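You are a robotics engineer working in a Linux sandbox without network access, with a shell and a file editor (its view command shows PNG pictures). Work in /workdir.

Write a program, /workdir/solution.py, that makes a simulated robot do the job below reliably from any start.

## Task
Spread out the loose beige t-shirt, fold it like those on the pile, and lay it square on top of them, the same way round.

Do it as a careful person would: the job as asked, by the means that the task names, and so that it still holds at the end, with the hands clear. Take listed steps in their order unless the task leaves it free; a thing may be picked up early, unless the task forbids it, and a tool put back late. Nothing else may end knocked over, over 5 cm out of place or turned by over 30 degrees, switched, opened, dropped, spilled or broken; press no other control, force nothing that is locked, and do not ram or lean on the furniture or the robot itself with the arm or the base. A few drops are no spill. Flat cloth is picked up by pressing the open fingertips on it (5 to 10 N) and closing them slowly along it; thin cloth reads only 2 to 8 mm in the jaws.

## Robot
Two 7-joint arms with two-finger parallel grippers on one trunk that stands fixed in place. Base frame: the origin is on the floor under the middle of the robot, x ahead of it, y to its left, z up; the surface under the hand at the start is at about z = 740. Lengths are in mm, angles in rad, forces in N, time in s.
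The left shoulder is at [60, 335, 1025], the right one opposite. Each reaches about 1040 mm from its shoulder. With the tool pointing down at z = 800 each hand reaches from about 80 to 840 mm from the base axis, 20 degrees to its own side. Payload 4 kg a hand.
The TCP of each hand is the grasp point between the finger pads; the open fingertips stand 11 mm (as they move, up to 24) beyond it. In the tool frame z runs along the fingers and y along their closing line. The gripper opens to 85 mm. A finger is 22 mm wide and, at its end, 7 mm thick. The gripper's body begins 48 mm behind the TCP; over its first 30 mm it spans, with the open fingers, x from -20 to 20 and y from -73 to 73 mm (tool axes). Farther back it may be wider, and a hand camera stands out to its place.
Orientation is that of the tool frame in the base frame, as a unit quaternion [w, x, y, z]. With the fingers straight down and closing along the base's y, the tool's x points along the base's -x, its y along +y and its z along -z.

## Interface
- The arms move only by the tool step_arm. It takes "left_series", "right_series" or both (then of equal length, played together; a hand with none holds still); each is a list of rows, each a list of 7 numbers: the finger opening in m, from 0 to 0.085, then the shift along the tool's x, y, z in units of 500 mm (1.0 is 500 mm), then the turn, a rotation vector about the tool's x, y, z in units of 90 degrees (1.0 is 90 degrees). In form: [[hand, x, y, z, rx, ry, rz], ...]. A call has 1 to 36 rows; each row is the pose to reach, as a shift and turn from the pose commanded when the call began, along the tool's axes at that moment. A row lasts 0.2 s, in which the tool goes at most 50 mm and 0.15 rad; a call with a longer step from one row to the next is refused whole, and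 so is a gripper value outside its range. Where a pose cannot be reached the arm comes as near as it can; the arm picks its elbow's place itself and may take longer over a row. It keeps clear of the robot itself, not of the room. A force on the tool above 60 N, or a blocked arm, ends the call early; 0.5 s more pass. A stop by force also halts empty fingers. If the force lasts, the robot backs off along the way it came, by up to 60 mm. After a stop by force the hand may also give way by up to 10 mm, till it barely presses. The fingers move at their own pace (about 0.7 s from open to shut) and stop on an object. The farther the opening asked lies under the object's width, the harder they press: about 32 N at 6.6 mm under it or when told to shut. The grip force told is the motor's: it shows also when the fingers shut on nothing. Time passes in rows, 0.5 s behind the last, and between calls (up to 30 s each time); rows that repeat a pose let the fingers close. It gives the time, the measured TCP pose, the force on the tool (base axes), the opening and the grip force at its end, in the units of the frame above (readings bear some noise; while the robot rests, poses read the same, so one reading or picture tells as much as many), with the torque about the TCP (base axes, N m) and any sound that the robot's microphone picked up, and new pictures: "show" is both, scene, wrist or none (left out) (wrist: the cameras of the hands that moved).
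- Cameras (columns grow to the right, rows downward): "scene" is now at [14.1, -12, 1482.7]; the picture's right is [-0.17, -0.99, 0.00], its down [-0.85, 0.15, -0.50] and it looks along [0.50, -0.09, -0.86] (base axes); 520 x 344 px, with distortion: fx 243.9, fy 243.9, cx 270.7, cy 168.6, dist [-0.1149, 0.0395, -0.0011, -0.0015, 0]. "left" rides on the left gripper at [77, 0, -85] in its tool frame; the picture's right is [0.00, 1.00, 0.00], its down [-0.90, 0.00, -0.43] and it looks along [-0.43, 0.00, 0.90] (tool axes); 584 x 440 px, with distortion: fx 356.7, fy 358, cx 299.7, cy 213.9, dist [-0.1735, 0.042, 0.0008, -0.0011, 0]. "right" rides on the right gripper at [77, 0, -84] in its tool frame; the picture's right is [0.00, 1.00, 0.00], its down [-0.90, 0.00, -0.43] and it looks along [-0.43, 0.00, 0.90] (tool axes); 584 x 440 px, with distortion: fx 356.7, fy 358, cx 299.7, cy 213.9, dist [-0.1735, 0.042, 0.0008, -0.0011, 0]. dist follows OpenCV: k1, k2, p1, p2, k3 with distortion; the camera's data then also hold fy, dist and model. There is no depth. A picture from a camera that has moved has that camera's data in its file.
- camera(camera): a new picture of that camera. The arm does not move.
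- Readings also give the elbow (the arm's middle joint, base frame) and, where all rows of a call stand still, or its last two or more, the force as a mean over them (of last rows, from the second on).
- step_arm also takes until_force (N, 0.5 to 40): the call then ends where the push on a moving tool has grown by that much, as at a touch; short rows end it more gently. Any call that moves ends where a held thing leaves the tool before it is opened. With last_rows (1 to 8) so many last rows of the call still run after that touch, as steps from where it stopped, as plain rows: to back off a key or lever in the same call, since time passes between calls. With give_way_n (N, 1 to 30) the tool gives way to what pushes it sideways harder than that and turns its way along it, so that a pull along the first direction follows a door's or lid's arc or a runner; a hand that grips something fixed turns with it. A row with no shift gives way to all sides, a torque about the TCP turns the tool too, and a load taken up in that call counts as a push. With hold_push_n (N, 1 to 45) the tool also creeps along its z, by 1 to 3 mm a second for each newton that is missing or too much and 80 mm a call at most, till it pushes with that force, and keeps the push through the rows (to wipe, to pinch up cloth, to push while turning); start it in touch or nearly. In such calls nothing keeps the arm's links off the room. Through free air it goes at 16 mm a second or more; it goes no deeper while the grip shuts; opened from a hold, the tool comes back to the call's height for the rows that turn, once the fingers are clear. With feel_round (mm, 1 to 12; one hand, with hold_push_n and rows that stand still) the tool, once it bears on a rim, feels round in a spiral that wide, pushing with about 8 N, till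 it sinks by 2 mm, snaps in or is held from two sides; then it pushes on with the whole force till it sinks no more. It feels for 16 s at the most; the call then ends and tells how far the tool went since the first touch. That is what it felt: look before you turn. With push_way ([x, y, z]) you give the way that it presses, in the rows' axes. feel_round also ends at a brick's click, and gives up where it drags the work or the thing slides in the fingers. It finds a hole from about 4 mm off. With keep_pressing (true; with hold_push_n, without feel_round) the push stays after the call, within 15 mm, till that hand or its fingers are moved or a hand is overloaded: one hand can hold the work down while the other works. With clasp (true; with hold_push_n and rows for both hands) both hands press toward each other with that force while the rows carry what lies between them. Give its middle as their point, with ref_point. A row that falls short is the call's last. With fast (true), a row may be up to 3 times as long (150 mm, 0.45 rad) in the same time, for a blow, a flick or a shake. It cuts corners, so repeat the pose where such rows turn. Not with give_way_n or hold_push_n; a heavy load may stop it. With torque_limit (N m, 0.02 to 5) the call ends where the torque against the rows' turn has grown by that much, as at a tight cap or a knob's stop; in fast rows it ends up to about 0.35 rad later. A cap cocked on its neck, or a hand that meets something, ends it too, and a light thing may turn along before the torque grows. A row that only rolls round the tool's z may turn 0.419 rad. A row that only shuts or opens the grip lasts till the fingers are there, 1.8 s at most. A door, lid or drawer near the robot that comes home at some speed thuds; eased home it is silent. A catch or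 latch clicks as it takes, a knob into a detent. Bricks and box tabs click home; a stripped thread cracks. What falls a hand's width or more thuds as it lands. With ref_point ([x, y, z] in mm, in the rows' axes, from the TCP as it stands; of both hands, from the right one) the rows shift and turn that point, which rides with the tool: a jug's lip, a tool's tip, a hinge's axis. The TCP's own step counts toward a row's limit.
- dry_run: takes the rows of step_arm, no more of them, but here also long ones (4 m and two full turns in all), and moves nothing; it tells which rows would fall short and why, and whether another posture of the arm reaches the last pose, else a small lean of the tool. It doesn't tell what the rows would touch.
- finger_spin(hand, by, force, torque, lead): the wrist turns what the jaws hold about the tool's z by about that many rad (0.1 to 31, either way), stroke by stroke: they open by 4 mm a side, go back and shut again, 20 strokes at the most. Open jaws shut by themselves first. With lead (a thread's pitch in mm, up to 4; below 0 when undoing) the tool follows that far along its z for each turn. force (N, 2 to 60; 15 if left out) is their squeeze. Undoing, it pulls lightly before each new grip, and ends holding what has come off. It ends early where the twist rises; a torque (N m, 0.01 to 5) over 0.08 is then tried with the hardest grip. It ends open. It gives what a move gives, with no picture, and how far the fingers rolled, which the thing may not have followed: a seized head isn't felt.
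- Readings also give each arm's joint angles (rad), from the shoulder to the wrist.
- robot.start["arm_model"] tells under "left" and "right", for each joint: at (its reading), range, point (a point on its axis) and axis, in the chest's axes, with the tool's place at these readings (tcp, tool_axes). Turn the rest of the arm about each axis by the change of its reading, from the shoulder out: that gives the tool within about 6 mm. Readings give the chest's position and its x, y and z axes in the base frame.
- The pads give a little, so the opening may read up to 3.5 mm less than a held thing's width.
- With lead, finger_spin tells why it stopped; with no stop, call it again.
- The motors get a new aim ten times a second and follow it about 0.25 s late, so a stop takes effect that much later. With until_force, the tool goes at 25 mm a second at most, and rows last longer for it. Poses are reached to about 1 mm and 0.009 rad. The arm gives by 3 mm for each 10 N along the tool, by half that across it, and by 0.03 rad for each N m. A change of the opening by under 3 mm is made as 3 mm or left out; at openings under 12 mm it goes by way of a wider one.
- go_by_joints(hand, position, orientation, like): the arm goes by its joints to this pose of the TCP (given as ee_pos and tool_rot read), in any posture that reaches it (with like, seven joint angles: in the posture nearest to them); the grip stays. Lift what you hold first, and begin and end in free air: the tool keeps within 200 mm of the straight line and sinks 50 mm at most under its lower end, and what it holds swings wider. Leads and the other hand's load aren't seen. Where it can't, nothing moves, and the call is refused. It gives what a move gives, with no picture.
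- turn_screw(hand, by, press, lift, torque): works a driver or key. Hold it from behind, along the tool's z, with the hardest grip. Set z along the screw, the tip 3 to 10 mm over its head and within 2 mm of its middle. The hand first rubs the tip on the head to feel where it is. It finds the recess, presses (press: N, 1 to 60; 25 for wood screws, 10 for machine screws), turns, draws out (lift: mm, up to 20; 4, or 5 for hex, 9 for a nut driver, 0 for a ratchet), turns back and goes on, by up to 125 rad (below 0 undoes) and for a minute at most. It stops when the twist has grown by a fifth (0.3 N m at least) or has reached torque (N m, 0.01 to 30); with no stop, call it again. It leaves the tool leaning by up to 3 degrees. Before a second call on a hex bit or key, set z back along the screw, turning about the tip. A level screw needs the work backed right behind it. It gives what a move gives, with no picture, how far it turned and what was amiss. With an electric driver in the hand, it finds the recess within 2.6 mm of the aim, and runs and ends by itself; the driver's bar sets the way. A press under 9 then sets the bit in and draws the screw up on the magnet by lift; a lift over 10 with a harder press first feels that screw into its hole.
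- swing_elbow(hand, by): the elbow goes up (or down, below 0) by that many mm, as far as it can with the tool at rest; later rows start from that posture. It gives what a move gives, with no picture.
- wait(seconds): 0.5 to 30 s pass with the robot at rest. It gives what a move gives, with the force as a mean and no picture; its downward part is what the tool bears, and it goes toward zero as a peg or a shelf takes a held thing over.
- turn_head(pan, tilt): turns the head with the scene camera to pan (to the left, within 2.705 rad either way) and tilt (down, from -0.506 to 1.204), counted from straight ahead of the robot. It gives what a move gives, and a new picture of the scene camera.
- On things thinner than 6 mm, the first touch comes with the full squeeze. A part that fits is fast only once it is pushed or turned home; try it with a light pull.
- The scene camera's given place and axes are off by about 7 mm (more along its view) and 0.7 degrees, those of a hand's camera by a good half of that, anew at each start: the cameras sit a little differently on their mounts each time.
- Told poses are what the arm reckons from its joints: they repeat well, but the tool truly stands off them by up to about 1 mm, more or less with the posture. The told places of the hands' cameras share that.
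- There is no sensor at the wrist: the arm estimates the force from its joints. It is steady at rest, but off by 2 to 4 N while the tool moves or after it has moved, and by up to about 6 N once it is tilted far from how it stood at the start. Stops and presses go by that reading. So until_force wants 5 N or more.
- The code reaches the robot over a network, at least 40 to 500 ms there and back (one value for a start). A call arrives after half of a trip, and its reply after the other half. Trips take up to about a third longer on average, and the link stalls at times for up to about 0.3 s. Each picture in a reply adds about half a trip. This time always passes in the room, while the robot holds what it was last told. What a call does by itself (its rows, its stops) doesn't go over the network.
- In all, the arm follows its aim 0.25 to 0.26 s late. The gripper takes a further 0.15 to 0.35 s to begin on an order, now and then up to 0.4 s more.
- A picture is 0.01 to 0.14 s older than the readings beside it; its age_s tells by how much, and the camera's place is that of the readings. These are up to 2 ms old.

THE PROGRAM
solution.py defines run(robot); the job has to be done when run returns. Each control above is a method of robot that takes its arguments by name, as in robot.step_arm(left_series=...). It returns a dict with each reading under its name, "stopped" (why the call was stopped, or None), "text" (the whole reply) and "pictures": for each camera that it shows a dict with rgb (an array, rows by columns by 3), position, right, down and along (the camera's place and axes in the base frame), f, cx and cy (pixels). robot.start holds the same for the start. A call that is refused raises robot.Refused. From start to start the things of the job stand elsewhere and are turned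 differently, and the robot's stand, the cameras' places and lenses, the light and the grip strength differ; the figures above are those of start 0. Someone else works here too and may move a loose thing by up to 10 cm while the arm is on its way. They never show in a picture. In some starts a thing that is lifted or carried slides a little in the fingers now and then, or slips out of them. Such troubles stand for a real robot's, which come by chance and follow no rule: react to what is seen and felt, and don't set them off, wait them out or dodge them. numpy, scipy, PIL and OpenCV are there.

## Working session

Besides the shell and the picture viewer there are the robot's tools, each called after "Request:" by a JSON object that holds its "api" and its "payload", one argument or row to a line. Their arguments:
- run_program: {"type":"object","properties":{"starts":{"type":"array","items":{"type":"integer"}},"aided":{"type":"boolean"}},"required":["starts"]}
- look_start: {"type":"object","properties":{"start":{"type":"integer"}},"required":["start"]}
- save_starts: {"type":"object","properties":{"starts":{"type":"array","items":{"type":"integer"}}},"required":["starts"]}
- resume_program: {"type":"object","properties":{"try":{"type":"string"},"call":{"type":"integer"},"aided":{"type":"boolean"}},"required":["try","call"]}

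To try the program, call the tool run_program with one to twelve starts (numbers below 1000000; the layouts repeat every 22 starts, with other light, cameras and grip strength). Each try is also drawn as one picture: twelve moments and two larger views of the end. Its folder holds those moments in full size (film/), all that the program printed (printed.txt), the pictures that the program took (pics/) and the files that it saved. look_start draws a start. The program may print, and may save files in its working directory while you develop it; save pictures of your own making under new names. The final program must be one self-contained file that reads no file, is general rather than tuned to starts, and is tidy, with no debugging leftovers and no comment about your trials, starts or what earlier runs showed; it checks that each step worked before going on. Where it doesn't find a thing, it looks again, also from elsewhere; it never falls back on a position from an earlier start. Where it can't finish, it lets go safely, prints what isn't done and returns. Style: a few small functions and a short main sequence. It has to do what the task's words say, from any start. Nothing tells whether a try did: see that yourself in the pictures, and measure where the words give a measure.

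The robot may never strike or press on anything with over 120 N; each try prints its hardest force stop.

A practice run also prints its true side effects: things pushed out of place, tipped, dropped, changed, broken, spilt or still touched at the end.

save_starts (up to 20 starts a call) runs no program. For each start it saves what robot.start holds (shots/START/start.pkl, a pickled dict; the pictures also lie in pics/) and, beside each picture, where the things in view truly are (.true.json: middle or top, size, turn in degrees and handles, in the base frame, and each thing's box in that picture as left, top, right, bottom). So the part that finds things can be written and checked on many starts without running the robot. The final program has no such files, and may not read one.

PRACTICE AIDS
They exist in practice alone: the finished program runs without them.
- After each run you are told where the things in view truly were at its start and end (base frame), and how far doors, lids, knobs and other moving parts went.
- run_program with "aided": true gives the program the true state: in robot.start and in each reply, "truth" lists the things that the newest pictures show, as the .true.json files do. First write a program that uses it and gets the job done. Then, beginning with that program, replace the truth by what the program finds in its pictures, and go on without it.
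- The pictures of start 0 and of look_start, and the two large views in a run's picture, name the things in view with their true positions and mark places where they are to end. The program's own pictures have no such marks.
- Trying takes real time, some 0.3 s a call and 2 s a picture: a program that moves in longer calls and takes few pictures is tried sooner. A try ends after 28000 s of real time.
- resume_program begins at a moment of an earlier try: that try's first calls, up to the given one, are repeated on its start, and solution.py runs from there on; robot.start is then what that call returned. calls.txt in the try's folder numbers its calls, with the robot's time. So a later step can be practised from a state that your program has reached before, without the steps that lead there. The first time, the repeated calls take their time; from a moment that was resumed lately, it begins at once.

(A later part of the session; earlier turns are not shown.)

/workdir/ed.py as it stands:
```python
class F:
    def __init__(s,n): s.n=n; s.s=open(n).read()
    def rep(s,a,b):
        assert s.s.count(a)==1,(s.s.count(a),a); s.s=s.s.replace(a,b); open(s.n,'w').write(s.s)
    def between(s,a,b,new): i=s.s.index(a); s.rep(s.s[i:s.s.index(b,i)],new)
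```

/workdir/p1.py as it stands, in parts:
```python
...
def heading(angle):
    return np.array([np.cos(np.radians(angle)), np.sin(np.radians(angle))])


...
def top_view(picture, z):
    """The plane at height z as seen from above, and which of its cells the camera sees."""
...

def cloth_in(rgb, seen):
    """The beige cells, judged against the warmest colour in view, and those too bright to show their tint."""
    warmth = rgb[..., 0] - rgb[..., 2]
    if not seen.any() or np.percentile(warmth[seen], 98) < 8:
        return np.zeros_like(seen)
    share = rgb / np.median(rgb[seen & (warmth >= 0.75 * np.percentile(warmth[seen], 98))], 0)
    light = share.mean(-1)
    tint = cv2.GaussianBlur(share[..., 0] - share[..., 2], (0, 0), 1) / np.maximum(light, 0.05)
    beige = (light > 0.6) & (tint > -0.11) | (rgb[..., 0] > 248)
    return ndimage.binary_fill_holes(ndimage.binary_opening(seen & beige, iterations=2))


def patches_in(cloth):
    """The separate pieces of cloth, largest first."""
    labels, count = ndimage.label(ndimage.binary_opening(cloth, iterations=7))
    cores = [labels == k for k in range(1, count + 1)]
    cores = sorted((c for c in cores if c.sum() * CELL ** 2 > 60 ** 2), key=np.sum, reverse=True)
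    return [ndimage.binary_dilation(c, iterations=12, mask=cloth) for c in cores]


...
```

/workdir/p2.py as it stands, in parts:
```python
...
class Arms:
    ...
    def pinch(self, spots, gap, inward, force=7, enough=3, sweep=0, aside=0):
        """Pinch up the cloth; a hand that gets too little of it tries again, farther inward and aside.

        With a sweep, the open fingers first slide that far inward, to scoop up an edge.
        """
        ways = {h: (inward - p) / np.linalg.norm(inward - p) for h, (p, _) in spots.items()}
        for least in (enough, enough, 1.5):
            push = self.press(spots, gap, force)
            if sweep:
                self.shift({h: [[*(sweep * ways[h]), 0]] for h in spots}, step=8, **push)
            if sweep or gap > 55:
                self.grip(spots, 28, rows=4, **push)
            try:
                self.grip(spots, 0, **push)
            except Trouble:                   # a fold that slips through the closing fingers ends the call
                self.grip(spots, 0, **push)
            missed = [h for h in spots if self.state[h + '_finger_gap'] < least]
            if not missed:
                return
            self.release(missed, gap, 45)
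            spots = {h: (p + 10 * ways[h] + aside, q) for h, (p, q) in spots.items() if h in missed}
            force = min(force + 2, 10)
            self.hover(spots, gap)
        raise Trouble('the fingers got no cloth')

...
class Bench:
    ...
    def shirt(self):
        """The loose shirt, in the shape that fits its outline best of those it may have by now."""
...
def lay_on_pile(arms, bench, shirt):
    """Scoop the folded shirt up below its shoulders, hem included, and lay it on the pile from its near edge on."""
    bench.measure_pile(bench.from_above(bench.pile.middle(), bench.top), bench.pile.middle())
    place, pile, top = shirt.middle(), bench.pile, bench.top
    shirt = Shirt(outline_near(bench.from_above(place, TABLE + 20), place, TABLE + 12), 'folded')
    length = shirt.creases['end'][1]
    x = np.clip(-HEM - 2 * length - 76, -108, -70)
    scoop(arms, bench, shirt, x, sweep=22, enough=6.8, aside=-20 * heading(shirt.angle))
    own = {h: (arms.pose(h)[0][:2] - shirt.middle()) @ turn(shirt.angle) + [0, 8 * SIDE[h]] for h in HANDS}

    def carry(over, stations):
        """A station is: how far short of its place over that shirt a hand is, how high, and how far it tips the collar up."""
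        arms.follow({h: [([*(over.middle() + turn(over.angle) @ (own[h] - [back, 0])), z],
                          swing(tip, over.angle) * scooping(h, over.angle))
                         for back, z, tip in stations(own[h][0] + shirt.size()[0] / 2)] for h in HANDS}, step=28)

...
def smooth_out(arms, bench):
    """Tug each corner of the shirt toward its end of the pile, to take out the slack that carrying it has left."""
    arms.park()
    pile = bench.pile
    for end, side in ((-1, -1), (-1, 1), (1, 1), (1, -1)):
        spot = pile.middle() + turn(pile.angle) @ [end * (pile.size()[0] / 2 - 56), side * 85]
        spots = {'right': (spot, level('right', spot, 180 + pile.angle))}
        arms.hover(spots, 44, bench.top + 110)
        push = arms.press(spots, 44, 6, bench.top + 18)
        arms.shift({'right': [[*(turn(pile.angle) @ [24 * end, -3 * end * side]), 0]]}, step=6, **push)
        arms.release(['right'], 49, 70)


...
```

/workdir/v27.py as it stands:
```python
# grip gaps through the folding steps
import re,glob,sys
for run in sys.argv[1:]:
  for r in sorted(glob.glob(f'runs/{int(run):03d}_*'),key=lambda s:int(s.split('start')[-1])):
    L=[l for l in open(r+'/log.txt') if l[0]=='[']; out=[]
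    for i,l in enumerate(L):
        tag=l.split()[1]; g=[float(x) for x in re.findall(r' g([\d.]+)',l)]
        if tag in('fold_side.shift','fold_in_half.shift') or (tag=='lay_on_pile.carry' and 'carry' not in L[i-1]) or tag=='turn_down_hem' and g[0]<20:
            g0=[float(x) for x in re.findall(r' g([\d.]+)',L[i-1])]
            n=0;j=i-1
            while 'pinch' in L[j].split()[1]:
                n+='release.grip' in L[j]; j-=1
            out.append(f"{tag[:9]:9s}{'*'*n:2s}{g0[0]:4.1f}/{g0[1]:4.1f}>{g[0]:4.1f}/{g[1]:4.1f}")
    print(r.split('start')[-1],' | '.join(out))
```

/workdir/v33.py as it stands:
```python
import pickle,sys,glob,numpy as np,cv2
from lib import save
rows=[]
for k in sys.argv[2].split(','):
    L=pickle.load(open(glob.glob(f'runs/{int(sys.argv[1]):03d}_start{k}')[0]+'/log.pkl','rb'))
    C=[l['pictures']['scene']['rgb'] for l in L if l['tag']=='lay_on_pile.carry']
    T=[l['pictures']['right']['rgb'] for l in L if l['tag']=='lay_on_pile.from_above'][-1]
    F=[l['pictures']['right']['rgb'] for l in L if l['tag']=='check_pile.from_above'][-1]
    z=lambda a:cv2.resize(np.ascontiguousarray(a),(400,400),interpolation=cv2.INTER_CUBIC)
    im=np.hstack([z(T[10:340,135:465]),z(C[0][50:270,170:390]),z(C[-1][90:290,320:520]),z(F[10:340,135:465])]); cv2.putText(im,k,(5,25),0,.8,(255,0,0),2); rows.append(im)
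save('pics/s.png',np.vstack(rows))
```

View /workdir/pics/s.png

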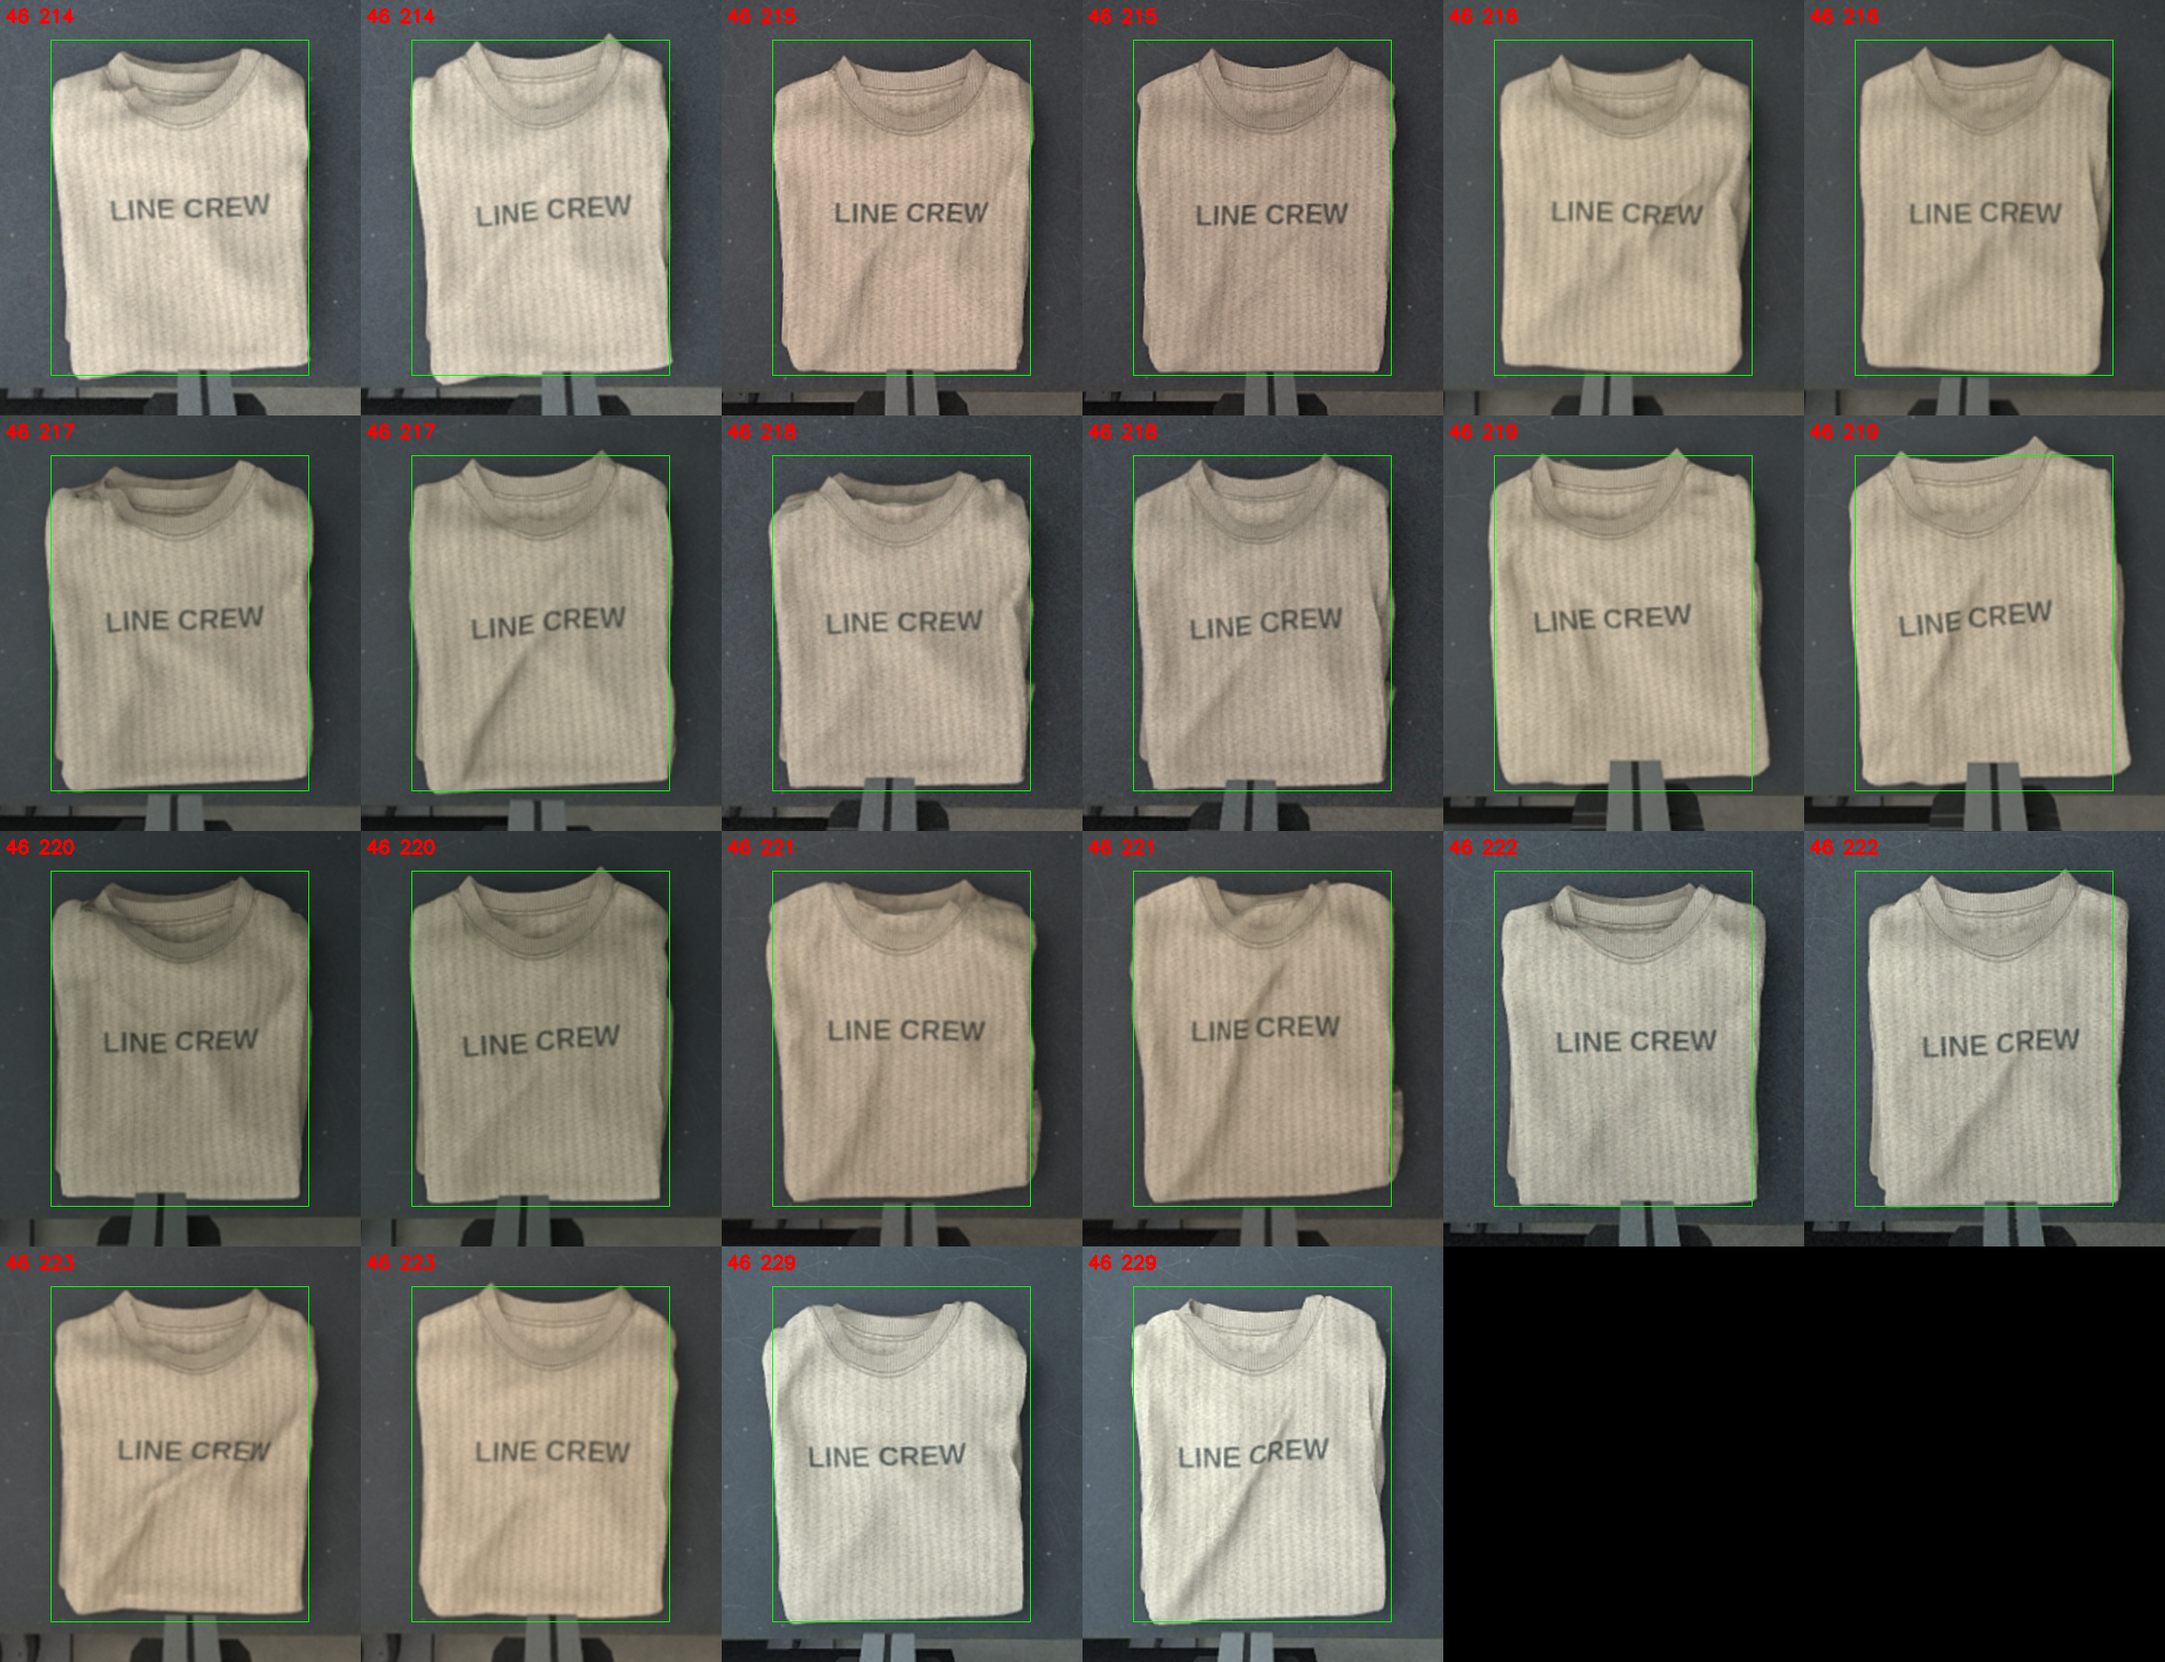

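View /workdir/pics/a.png

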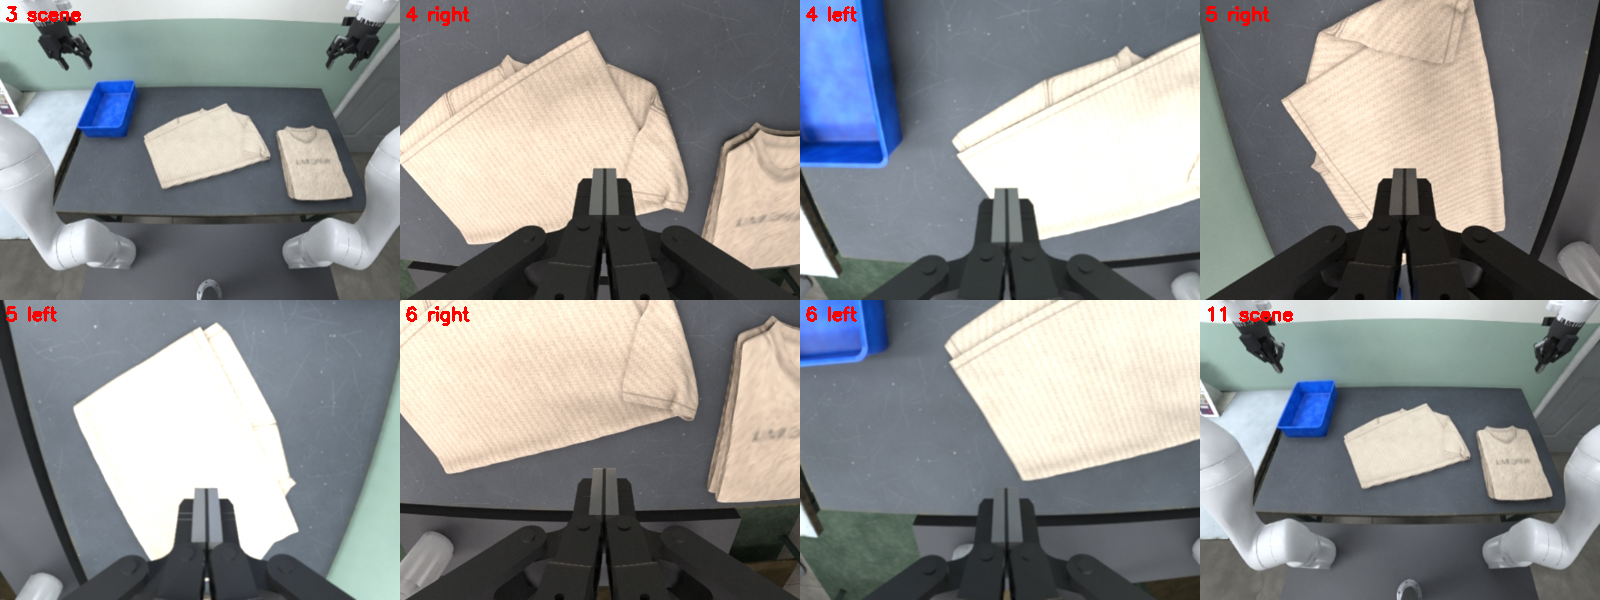

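```bash
cd /workdir && grep "SEE\|truth\|lay_on_pile\|fold_in_half" runs/046_start221/log.txt | sed 's/ J\[[^]]*\]//g; s/real=[0-9]* //' | cut -c1-190 | tail -52; python v27.py 46; python v33.py 46 221,218,219,229
```

```text
   truth [[456, 414, 748], [702, -17, 742], [423, -85, 752], [502, 404, 741]] [643.0, 45.0, 742.0] 0.54 774.0
SEE heaped 3.4 [819.4  50.6] -0.7 {'hem': 334, 'sleeve': 175} far 904.0 top 768.0 pile [ 423.2 -443.8] [361.4 281.1] 1.0
   truth [[646, 418, 747], [873, -19, 742], [594, -78, 752], [691, 405, 741]] [814.0, 44.0, 742.0] 0.53 774.0
SEE hem up 8.5 [834.4  30.9] 2.8 {'hem': 334} far 904.0 top 768.0 pile [ 423.2 -443.8] [361.4 281.1] 1.0
   truth [[637, 393, 748], [888, -33, 742], [722, -335, 751], [683, 383, 741]] [825.0, 27.0, 742.0] 0.59 759.0
SEE flat 7.5 [813.6  29.7] 1.9 {'end': 634} far 904.0 top 768.0 pile [ 423.2 -443.8] [361.4 281.1] 1.0
   truth [[167, 212, 752], [171, -176, 734], [688, -327, 747], [673, 379, 741]] [812.0, 24.0, 742.0] 0.95 771.0
SEE flat 7.7 [862.7  42.3] 1.1 {'end': 675} far 904.0 top 768.0 pile [ 423.2 -443.8] [361.4 281.1] 1.0
   truth [[189, 259, 747], [212, -169, 757], [732, -309, 741], [724, 393, 741]] [862.0, 41.0, 742.0] 1.0 770.0
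SEE right folded 7.5 [871.   -2.4] 2.9 {'right': 117, 'end': 675} far 904.0 top 768.0 pile [ 423.2 -443.8] [361.4 281.1] 1.0
   truth [[200, 212, 745], [213, -54, 742], [748, 90, 748], [734, 331, 747]] [862.0, -14.0, 742.0] 0.72 766.0
SEE strip 4.9 [869.3  34.1] 3.0 {'left': 133, 'right': 133, 'end': 675} far 904.0 top 768.0 pile [ 423.2 -443.8] [361.4 281.1] 1.0
   truth [[210, 30, 742], [214, -53, 742], [743, 83, 747], [779, -22, 747]] [861.0, 39.0, 742.0] 0.51 770.0
[96] fold_in_half.scoop.approach.hover t=243.4 l:[529, 142, 816] F[3, 1, -2] g50.0 r:[548, -104, 816] F[-2, 2, -1] g50.0 
[97] fold_in_half.scoop.pinch.press.hover t=245.2 l:[532, 144, 780] F[2, 0, 0] g50.0 r:[545, -106, 780] F[-3, 1, -1] g50.0 
[98] fold_in_half.scoop.pinch.press.grip t=247.2 l:[532, 140, 771] F[2, 1, 6] g50.4 r:[544, -102, 772] F[-5, -2, 6] g50.4 
[99] fold_in_half.scoop.pinch.shift t=248.1 l:[532, 136, 772] F[2, 5, 6] g50.8 r:[545, -98, 772] F[-2, -2, 5] g50.4 
[100] fold_in_half.scoop.pinch.grip t=249.9 l:[532, 133, 769] F[1, 2, 5] g28.1 r:[543, -96, 770] F[-6, -2, 7] g28.4 
[101] fold_in_half.scoop.pinch.grip t=252.0 l:[532, 132, 765] F[1, 1, 6] g3.2 r:[544, -93, 767] F[-3, 1, 8] g3.6 
[102] fold_in_half.shift t=258.3 l:[273, 117, 782] F[3, 0, 0] g3.2 r:[284, -119, 782] F[-1, 3, 0] g3.6 
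[103] fold_in_half.comb_out.grip t=259.6 l:[273, 117, 782] F[3, 0, 0] g30.2 r:[285, -119, 782] F[-2, 1, 0] g30.2 
[104] fold_in_half.comb_out.shift t=261.9 l:[270, 177, 841] F[2, 0, 0] g30.2 r:[288, -179, 842] F[-3, 2, -1] g30.2 
SEE folded 3.8 [595.8  14.1] 2.6 {'left': 140, 'right': 142, 'end': 350} far 904.0 top 768.0 pile [ 423.2 -443.8] [361.4 281.1] 1.0
   truth [[536, 52, 745], [538, -33, 754], [484, 61, 754], [515, -40, 767]] [593.0, 17.0, 742.0] 0.28 782.0
[110] lay_on_pile.from_above t=275.1 l:[560, 480, 1121] F[3, -1, 0] g30.2 r:[362, -444, 1268] F[-1, 0, 0] g0.0 
[111] lay_on_pile.from_above t=278.7 l:[560, 480, 1120] F[2, -2, 0] g30.2 r:[368, 4, 1261] F[-1, 0, 0] g0.0 
[112] lay_on_pile.scoop.approach.hover t=281.8 l:[498, 150, 813] F[1, 1, -1] g50.4 r:[509, -128, 814] F[-2, 3, 1] g50.0 
[113] lay_on_pile.scoop.pinch.press.hover t=284.4 l:[499, 150, 780] F[2, 0, 0] g50.4 r:[510, -126, 779] F[-3, 2, 1] g50.0 
[114] lay_on_pile.scoop.pinch.press.grip t=286.4 l:[499, 146, 771] F[2, 4, 6] g50.8 r:[509, -122, 771] F[-5, -2, 7] g50.4 
[115] lay_on_pile.scoop.pinch.shift t=287.7 l:[499, 124, 772] F[4, 1, -1] g50.4 r:[508, -100, 772] F[-3, 0, 0] g50.0 
[116] lay_on_pile.scoop.pinch.grip t=290.5 l:[500, 123, 769] F[2, 3, 5] g26.6 r:[508, -100, 769] F[-3, 0, 7] g26.6 
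[117] lay_on_pile.scoop.pinch.grip t=292.4 l:[500, 118, 769] F[2, -2, 7] g7.9 r:[510, -97, 770] F[-3, 0, 7] g6.5 
[118] lay_on_pile.scoop.pinch.release.grip t=295.3 l:[500, 118, 769] F[2, -2, 7] g7.9 r:[510, -96, 773] F[-1, 1, -2] g49.7 
[119] lay_on_pile.scoop.pinch.release.shift t=296.3 l:[500, 118, 769] F[2, -2, 8] g7.9 r:[508, -97, 811] F[-2, 0, -1] g50.0 
[120] lay_on_pile.scoop.pinch.hover t=297.2 l:[500, 118, 769] F[3, -1, 8] g7.9 r:[489, -118, 815] F[-1, 1, 0] g49.7 
[121] lay_on_pile.scoop.pinch.press.hover t=298.8 l:[500, 118, 769] F[3, -1, 8] g7.9 r:[490, -118, 780] F[-2, 1, 1] g50.0 
[122] lay_on_pile.scoop.pinch.press.grip t=300.9 l:[500, 118, 769] F[3, 0, 8] g7.9 r:[490, -120, 770] F[-4, -1, 7] g50.4 
[123] lay_on_pile.scoop.pinch.shift t=302.1 l:[500, 118, 769] F[3, 0, 8] g7.9 r:[490, -100, 771] F[-4, -6, 9] g50.4 
[124] lay_on_pile.scoop.pinch.grip t=304.8 l:[500, 118, 769] F[3, 0, 8] g7.9 r:[490, -98, 769] F[-2, -2, 8] g27.7 
[125] lay_on_pile.scoop.pinch.grip t=306.8 l:[500, 118, 769] F[3, 0, 9] g7.9 r:[490, -95, 767] F[-2, 1, 8] g6.5 
[126] lay_on_pile.scoop.pinch.release.grip t=309.1 l:[500, 118, 769] F[3, 0, 9] g7.9 r:[489, -94, 769] F[-4, 4, 2] g50.4 
[127] lay_on_pile.scoop.pinch.release.shift t=310.1 l:[500, 118, 769] F[3, 0, 8] g7.9 r:[489, -96, 808] F[-4, 1, -1] g50.4 
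[128] lay_on_pile.scoop.pinch.hover t=310.9 l:[500, 118, 769] F[3, 0, 8] g7.9 r:[468, -109, 815] F[-2, 1, -1] g50.4 
[129] lay_on_pile.scoop.pinch.press.hover t=312.6 l:[500, 118, 769] F[3, -1, 8] g7.9 r:[469, -109, 780] F[-4, 1, 0] g50.4 
[130] lay_on_pile.scoop.pinch.press.grip t=314.6 l:[500, 118, 769] F[3, -1, 8] g7.9 r:[469, -112, 769] F[-4, -3, 9] g51.1 
[131] lay_on_pile.scoop.pinch.shift t=315.9 l:[500, 118, 769] F[3, -1, 8] g7.9 r:[470, -92, 770] F[-2, -10, 12] g51.5 
[132] lay_on_pile.scoop.pinch.grip t=318.7 l:[500, 118, 769] F[3, -1, 8] g7.9 r:[470, -90, 769] F[-2, -4, 8] g26.6 
[133] lay_on_pile.scoop.pinch.grip t=320.4 l:[500, 118, 769] F[2, -1, 9] g7.9 r:[468, -86, 768] F[-4, 1, 9] g7.9 
[134] lay_on_pile.carry t=325.8 l:[324, 119, 1119] F[2, 1, 0] g7.6 r:[321, -99, 1078] F[-4, 2, -2] g7.6 
[135] lay_on_pile.carry t=337.0 l:[481, -329, 819] F[3, 1, 1] g7.6 r:[447, -545, 817] F[-4, 1, 2] g7.6 
[136] lay_on_pile.comb_out.grip t=338.5 l:[482, -328, 817] F[3, 0, 0] g30.2 r:[447, -545, 817] F[-2, 2, -1] g29.9 
[137] lay_on_pile.comb_out.shift t=340.8 l:[480, -268, 877] F[3, 2, 1] g30.2 r:[448, -605, 878] F[-1, 2, -1] g29.9 
214 turn_down   4.1/ 3.7> 3.7/ 2.7 | fold_side   4.4/ 3.7> 4.4/ 3.7 | fold_side   3.7/ 3.7> 4.1/ 3.7 | fold_in_h   3.7/ 3.7> 3.7/ 3.7 | lay_on_pi   9.9/ 9.5> 8.8/ 8.2
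215 turn_down   4.0/ 2.4> 3.5/ 2.4 | fold_side   4.5/ 4.5> 4.5/ 4.5 | fold_side   4.8/ 4.5> 4.8/ 4.5 | fold_in_h   3.2/ 4.0> 3.2/ 3.5 | lay_on_pi   9.6/ 9.6> 8.3/ 8.8
216 turn_down   4.4/ 3.6> 3.6/ 3.6 | fold_side   3.2/ 3.2> 3.6/ 3.2 | fold_side   5.2/ 4.4> 3.6/ 4.4 | fold_in_h   4.4/ 3.6> 4.0/ 3.6 | lay_on_pi   9.2/ 8.4> 8.4/ 8.0
217 turn_down   3.6/ 2.9> 3.2/ 2.3 | fold_side   5.2/ 3.2> 5.2/ 3.2 | fold_side   4.0/ 3.6> 4.0/ 3.6 | fold_in_h   3.6/ 4.0> 3.6/ 4.0 | lay_on_pi   7.9/ 8.5> 7.2/ 7.6
218 turn_down   3.5/ 4.1> 3.5/ 4.1 | fold_side   4.1/ 5.2> 3.5/ 5.2 | fold_side   4.3/ 4.9> 4.9/ 4.9 | fold_in_h   3.5/ 3.5> 3.2/ 3.5 | lay_on_pi   7.5/ 8.4> 7.2/ 8.1
219 turn_down   4.5/ 3.6> 3.9/ 3.3 | fold_side   4.8/ 5.1> 4.8/ 5.7 | fold_side   6.3/ 3.9> 6.3/ 3.6 | fold_in_h   3.6/ 3.6> 3.6/ 3.6 | lay_on_pi   9.3/ 8.1> 8.4/ 7.2
220 turn_down   4.1/ 3.7> 4.1/ 3.7 | fold_side   3.7/ 4.4> 3.7/ 4.4 | fold_side   4.1/ 4.8> 4.4/ 4.8 | fold_in_h   4.1/ 4.1> 3.7/ 4.1 | lay_on_pi   7.0/ 8.1> 6.3/ 7.0
221 turn_down   4.0/ 2.5> 4.0/ 2.2 | fold_side   4.3/ 3.6> 4.3/ 3.2 | fold_side   4.3/ 4.0> 4.0/ 4.0 | fold_in_h   3.2/ 3.6> 3.2/ 3.6 | lay_on_pi** 7.9/ 7.9> 7.6/ 7.6
222 turn_down   4.1/ 4.1> 4.1/ 3.5 | fold_side   4.1/ 3.5> 4.1/ 3.5 | fold_side   4.3/ 3.5> 4.3/ 3.5 | fold_in_h   4.9/ 3.5> 4.1/ 3.5 | lay_on_pi   8.4/ 9.6> 7.5/ 8.7
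223 turn_down   6.1/ 2.9> 3.5/ 1.9 | fold_side   6.1/ 3.5> 5.1/ 3.2 | fold_side   4.8/ 6.7> 4.8/ 4.0 | fold_in_h   3.5/ 3.5> 3.5/ 3.5 | lay_on_pi   8.8/ 8.8> 8.0/ 8.3
229 turn_down   3.5/ 1.9> 3.5/ 1.9 | fold_side   3.5/ 4.8> 3.5/ 4.8 | fold_side   4.8/ 3.5> 4.8/ 3.5 | fold_in_h   3.5/ 4.8> 3.5/ 4.5 | lay_on_pi   9.9/ 8.8> 8.8/ 7.7
```

View /workdir/pics/s.png

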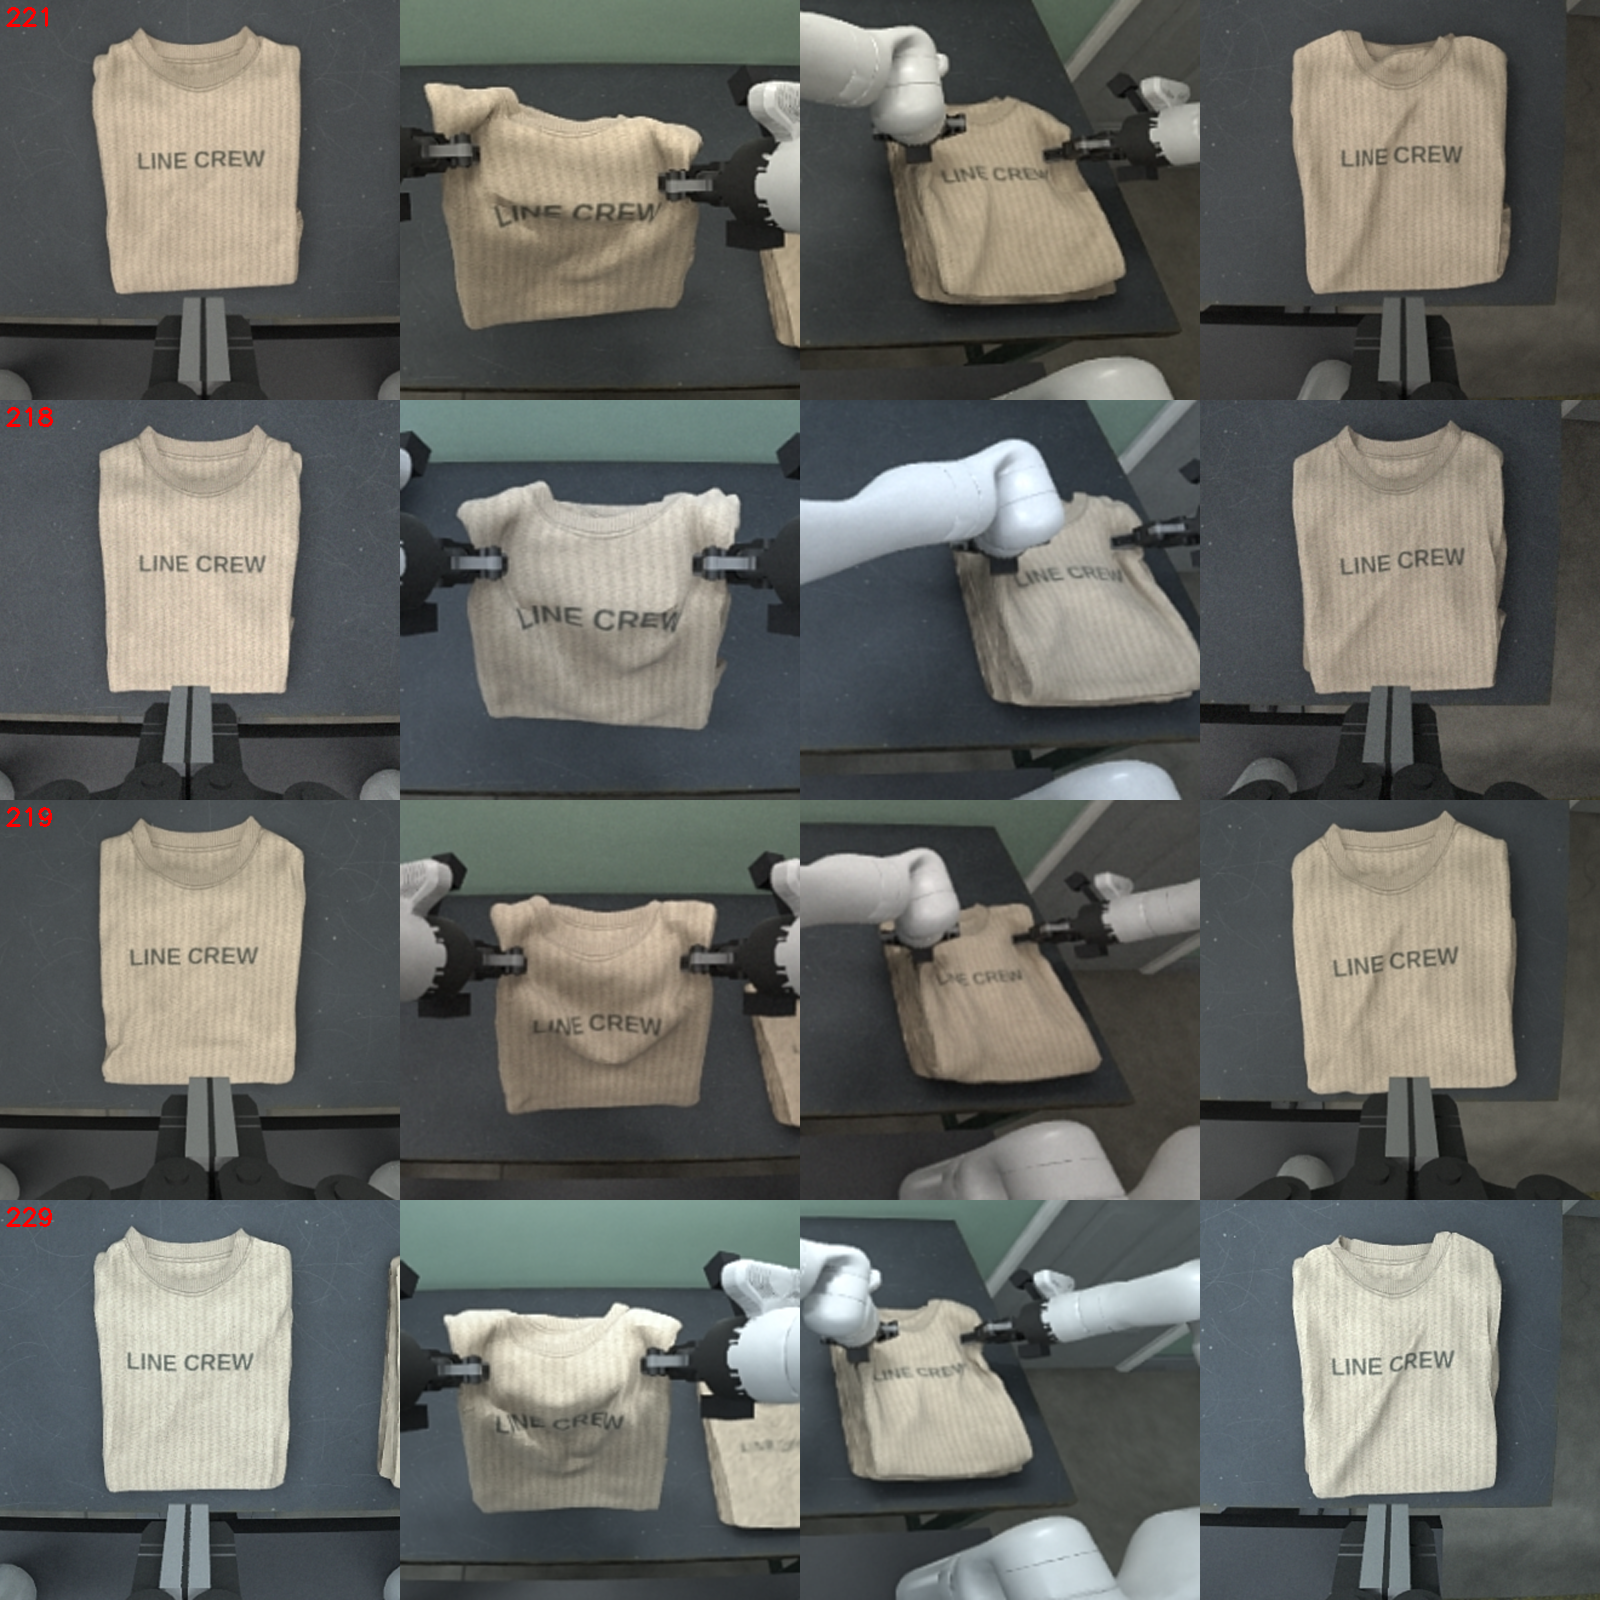

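```bash
cd /workdir && python - <<'E'
import glob,re
rows=[]
for r in sorted(glob.glob('runs/0[2-4]*_start*')):
    try: X=open(r+'/log.txt').read().split('\n')
    except: continue
    G=[]
    for l in X:
        if 'lay_on_pile' in l and ('pinch.grip' in l or 'carry' in l or 'lay_on_pile.follow' in l):
            g=[float(v) for v in re.findall(r' g([\d.]+)',l)]
            if len(g)==2 and max(g)<20: G.append(('c' if 'pinch' not in l else 'g',g))
    if G and min(min(g) for t,g in G if t=='g' or True)<6.9:
        try: p=open(r+'/printed.txt').read().strip().replace('\n',' | ')[:110]
        except: p=''
        print(r[5:],' '.join(f"{t}{g[0]}/{g[1]}" for t,g in G)[:130],p)
E
```

```text
021_start46 g4.8/4.4 
021_start49 g7.1/3.9 slide: the cloth has been moved; looking again | slide: the cloth has been moved; looking again | slide: the c
022_start22 g5.3/6.1 
022_start23 g4.0/7.2 
022_start24 g4.0/6.0 
022_start26 g3.6/4.4 
022_start28 g3.5/6.3 
022_start29 g6.4/5.6 
022_start30 g5.9/5.6 
022_start31 g5.8/5.8 
022_start32 g2.0/6.8 g7.1/6.8 
022_start33 g5.3/5.3 g5.7/8.4 lay_on_pile: stopped in row 1 (left hand): the held thing left the tool; the commanded pose is now the measure
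025_start24 g4.4/6.4 
026_start31 g6.1/9.4 
027_start56 g3.9/7.6 c3.9/7.3 c3.9/7.3 g8.4/8.7 c6.7/8.4 c6.7/8.7 lay_on_pile: a hand does not hold all layers; looking again | lay_on_pile: a hand does not hold all layers; lo
027_start58 g4.9/7.2 c4.6/6.8 c4.6/7.2 
027_start60 g6.8/4.8 c4.4/4.8 c4.4/4.8 
027_start61 g3.5/7.3 c3.5/6.4 c3.5/6.4 
027_start63 g6.5/7.9 c4.3/6.8 c4.3/6.8 
027_start64 g6.8/6.8 c6.5/5.9 c6.5/5.9 
027_start66 g2.8/6.7 g3.9/6.7 c3.6/5.9 c3.6/5.9 c3.6/5.9 
027_start69 g4.8/3.5 c4.8/3.5 c4.8/3.5 g8.0/4.8 c7.7/4.8 c7.7/4.8 g7.7/4.8 c6.7/4.8 c6.7/4.8 g4.5/3.2 c3.5/3.2 c3.5/3.2 g4.5/3.2 c4.5/2.9 c4.5 lay_on_pile: a hand does not hold all layers; looking again | lay_on_pile: a hand does not hold all layers; lo
027_start79 g7.0/5.1 c6.4/4.5 c6.4/4.5 c6.4/4.5 
027_start81 g4.9/6.7 c4.9/6.7 c4.9/6.7 
027_start84 g4.5/7.2 c4.5/6.0 c4.5/6.5 c4.5/6.5 
027_start87 g3.9/5.7 c3.6/5.2 c3.6/5.2 g5.2/5.2 c5.2/5.2 c5.2/5.2 lay_on_pile: a hand does not hold all layers; looking again
030_start114 g6.0/8.5 c5.5/8.5 c5.5/8.5 
030_start117 g6.7/7.2 c6.1/6.7 c6.1/6.7 
033_start135 g6.0/7.6 c5.2/7.1 c5.2/7.1 
033_start142 g8.1/4.7 g8.1/7.5 c7.5/6.8 c7.5/6.8 
033_start143 g9.2/6.1 c8.8/6.1 c8.8/6.1 g5.1/6.5 c4.8/6.5 c4.8/6.5 c4.8/6.5 lay_on_pile: a hand does not hold all layers; looking again | Not done: the shirt is on the pile, but stands o
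034_start152 g11.2/6.3 c10.9/5.9 c10.9/6.3 
035_start180 g6.1/8.0 c4.8/7.7 c4.8/7.7 
035_start182 g4.4/6.0 g4.4/6.0 g6.0/6.0 c5.6/5.6 c6.0/5.6 Not done: the shirt is on the pile, but stands out by 31 mm
036_start188 g7.2/8.5 c6.5/7.6 c6.5/7.6 
037_start184 g7.6/7.9 c6.3/7.6 c6.9/7.6 
046_start220 g7.0/8.1 c6.3/7.0 c6.3/7.0 c6.3/7.8 
046_start221 g7.9/6.5 g7.9/6.5 g7.9/7.9 c7.6/7.6 c7.6/7.6 
```

```bash
cd /workdir && cp p1.py p1_046.py; cp p2.py p2_046.py; python - <<'E'
from ed import F
f=F('p2.py')
f.rep("((-1, -1), (-1, 1), (1, 1), (1, -1))","((-1, 1), (-1, -1), (1, -1), (1, 1))")
f.rep("for least in (enough, enough, 1.5):","for least in (enough, 0.9 * enough, 1.5):")
f.rep("(p + 10 * ways[h] + aside, q)","(p + (10 + sweep / 4) * ways[h] + aside, q)")
f.rep("aside=-20 * heading(shirt.angle)","aside=-16 * heading(shirt.angle)")
g=F('p1.py')
g.between("def cloth_in(","def patches_in(",'''def cloth_in(rgb, seen):
    """The cells too bright to show their tint, and the beige ones, judged against the warmest colour in view."""
    beige, warmth = rgb[..., 0] > 248, rgb[..., 0] - rgb[..., 2]
    warmest = np.percentile(warmth[seen], 98) if seen.any() else 0
    if warmest > 8:
        share = rgb / np.median(rgb[seen & (warmth >= 0.75 * warmest)], 0)
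        light = share.mean(-1)
        tint = cv2.GaussianBlur(share[..., 0] - share[..., 2], (0, 0), 1) / np.maximum(light, 0.05)
        beige |= (light > 0.6) & (tint > -0.11)
    return ndimage.binary_fill_holes(ndimage.binary_opening(seen & beige, iterations=2))


''')
E
cat > v37.py <<'E'
# brightness and tint of the cloth in each camera over all logged runs
import pickle,glob,numpy as np
from multiprocessing import Pool
import p1
def one(r):
    try: L=pickle.load(open(r+'/log.pkl','rb'))
    except: return None
    out={}
    for l in L[:5]:
        for c,p in l['pictures'].items():
            p=dict(p,camera=c,**{k:np.array(p[k],float) for k in('position',)+p1.AXES}); rgb,seen=p1.top_view(p,746); P=p1.patches_in(p1.cloth_in(rgb,seen))
            m=np.median(rgb[P[0]],0) if P else np.zeros(3); out.setdefault(c,[]).append(m)
    return r,out
if __name__=='__main__':
    R=[x for x in Pool(4).map(one,sorted(glob.glob('runs/03[3-7]_*')+glob.glob('runs/04[36]_*')+glob.glob('runs/x046*')+glob.glob('runs/030_*')+glob.glob('runs/027_*'))) if x and len(x[1])==3]
    print(len(R))
    for c in('scene','left','right'):
        b=np.array([max(m[1] for m in o[c]) for r,o in R]); d=np.array([min(m[1] for m in o[c]) for r,o in R]); w=np.array([min(m[0]-m[2] for m in o[c]) for r,o in R])
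        print(c,'brightest G',np.percentile(b,[0,5,25,50,75,90,95,100]).round(),'darkest',d.min().round(),'least warmth',np.percentile(w,[0,2,5,25,50,100]).round(),[R[i][0][5:] for i in np.argsort(w)[:4]])
E
nproc; time python v37.py
```

```text
2
108
scene brightest G [139. 158. 172. 186. 204. 219. 226. 249.] darkest 138.0 least warmth [15. 18. 20. 30. 37. 69.] ['046_start218', '035_start187', '046_start222', '030_start32']
left brightest G [140. 160. 175. 186. 201. 215. 227. 255.] darkest 128.0 least warmth [ 0. 13. 15. 28. 36. 70.] ['x046_224', '034_start148', '033_start133', '033_start132']
right brightest G [149. 155. 171. 184. 199. 227. 248. 254.] darkest 137.0 least warmth [ 8. 13. 16. 26. 35. 74.] ['037_start194', '034_start148', '046_start229', '027_start58']
real	0m22.999s
user	0m42.545s
sys	0m2.669s
```

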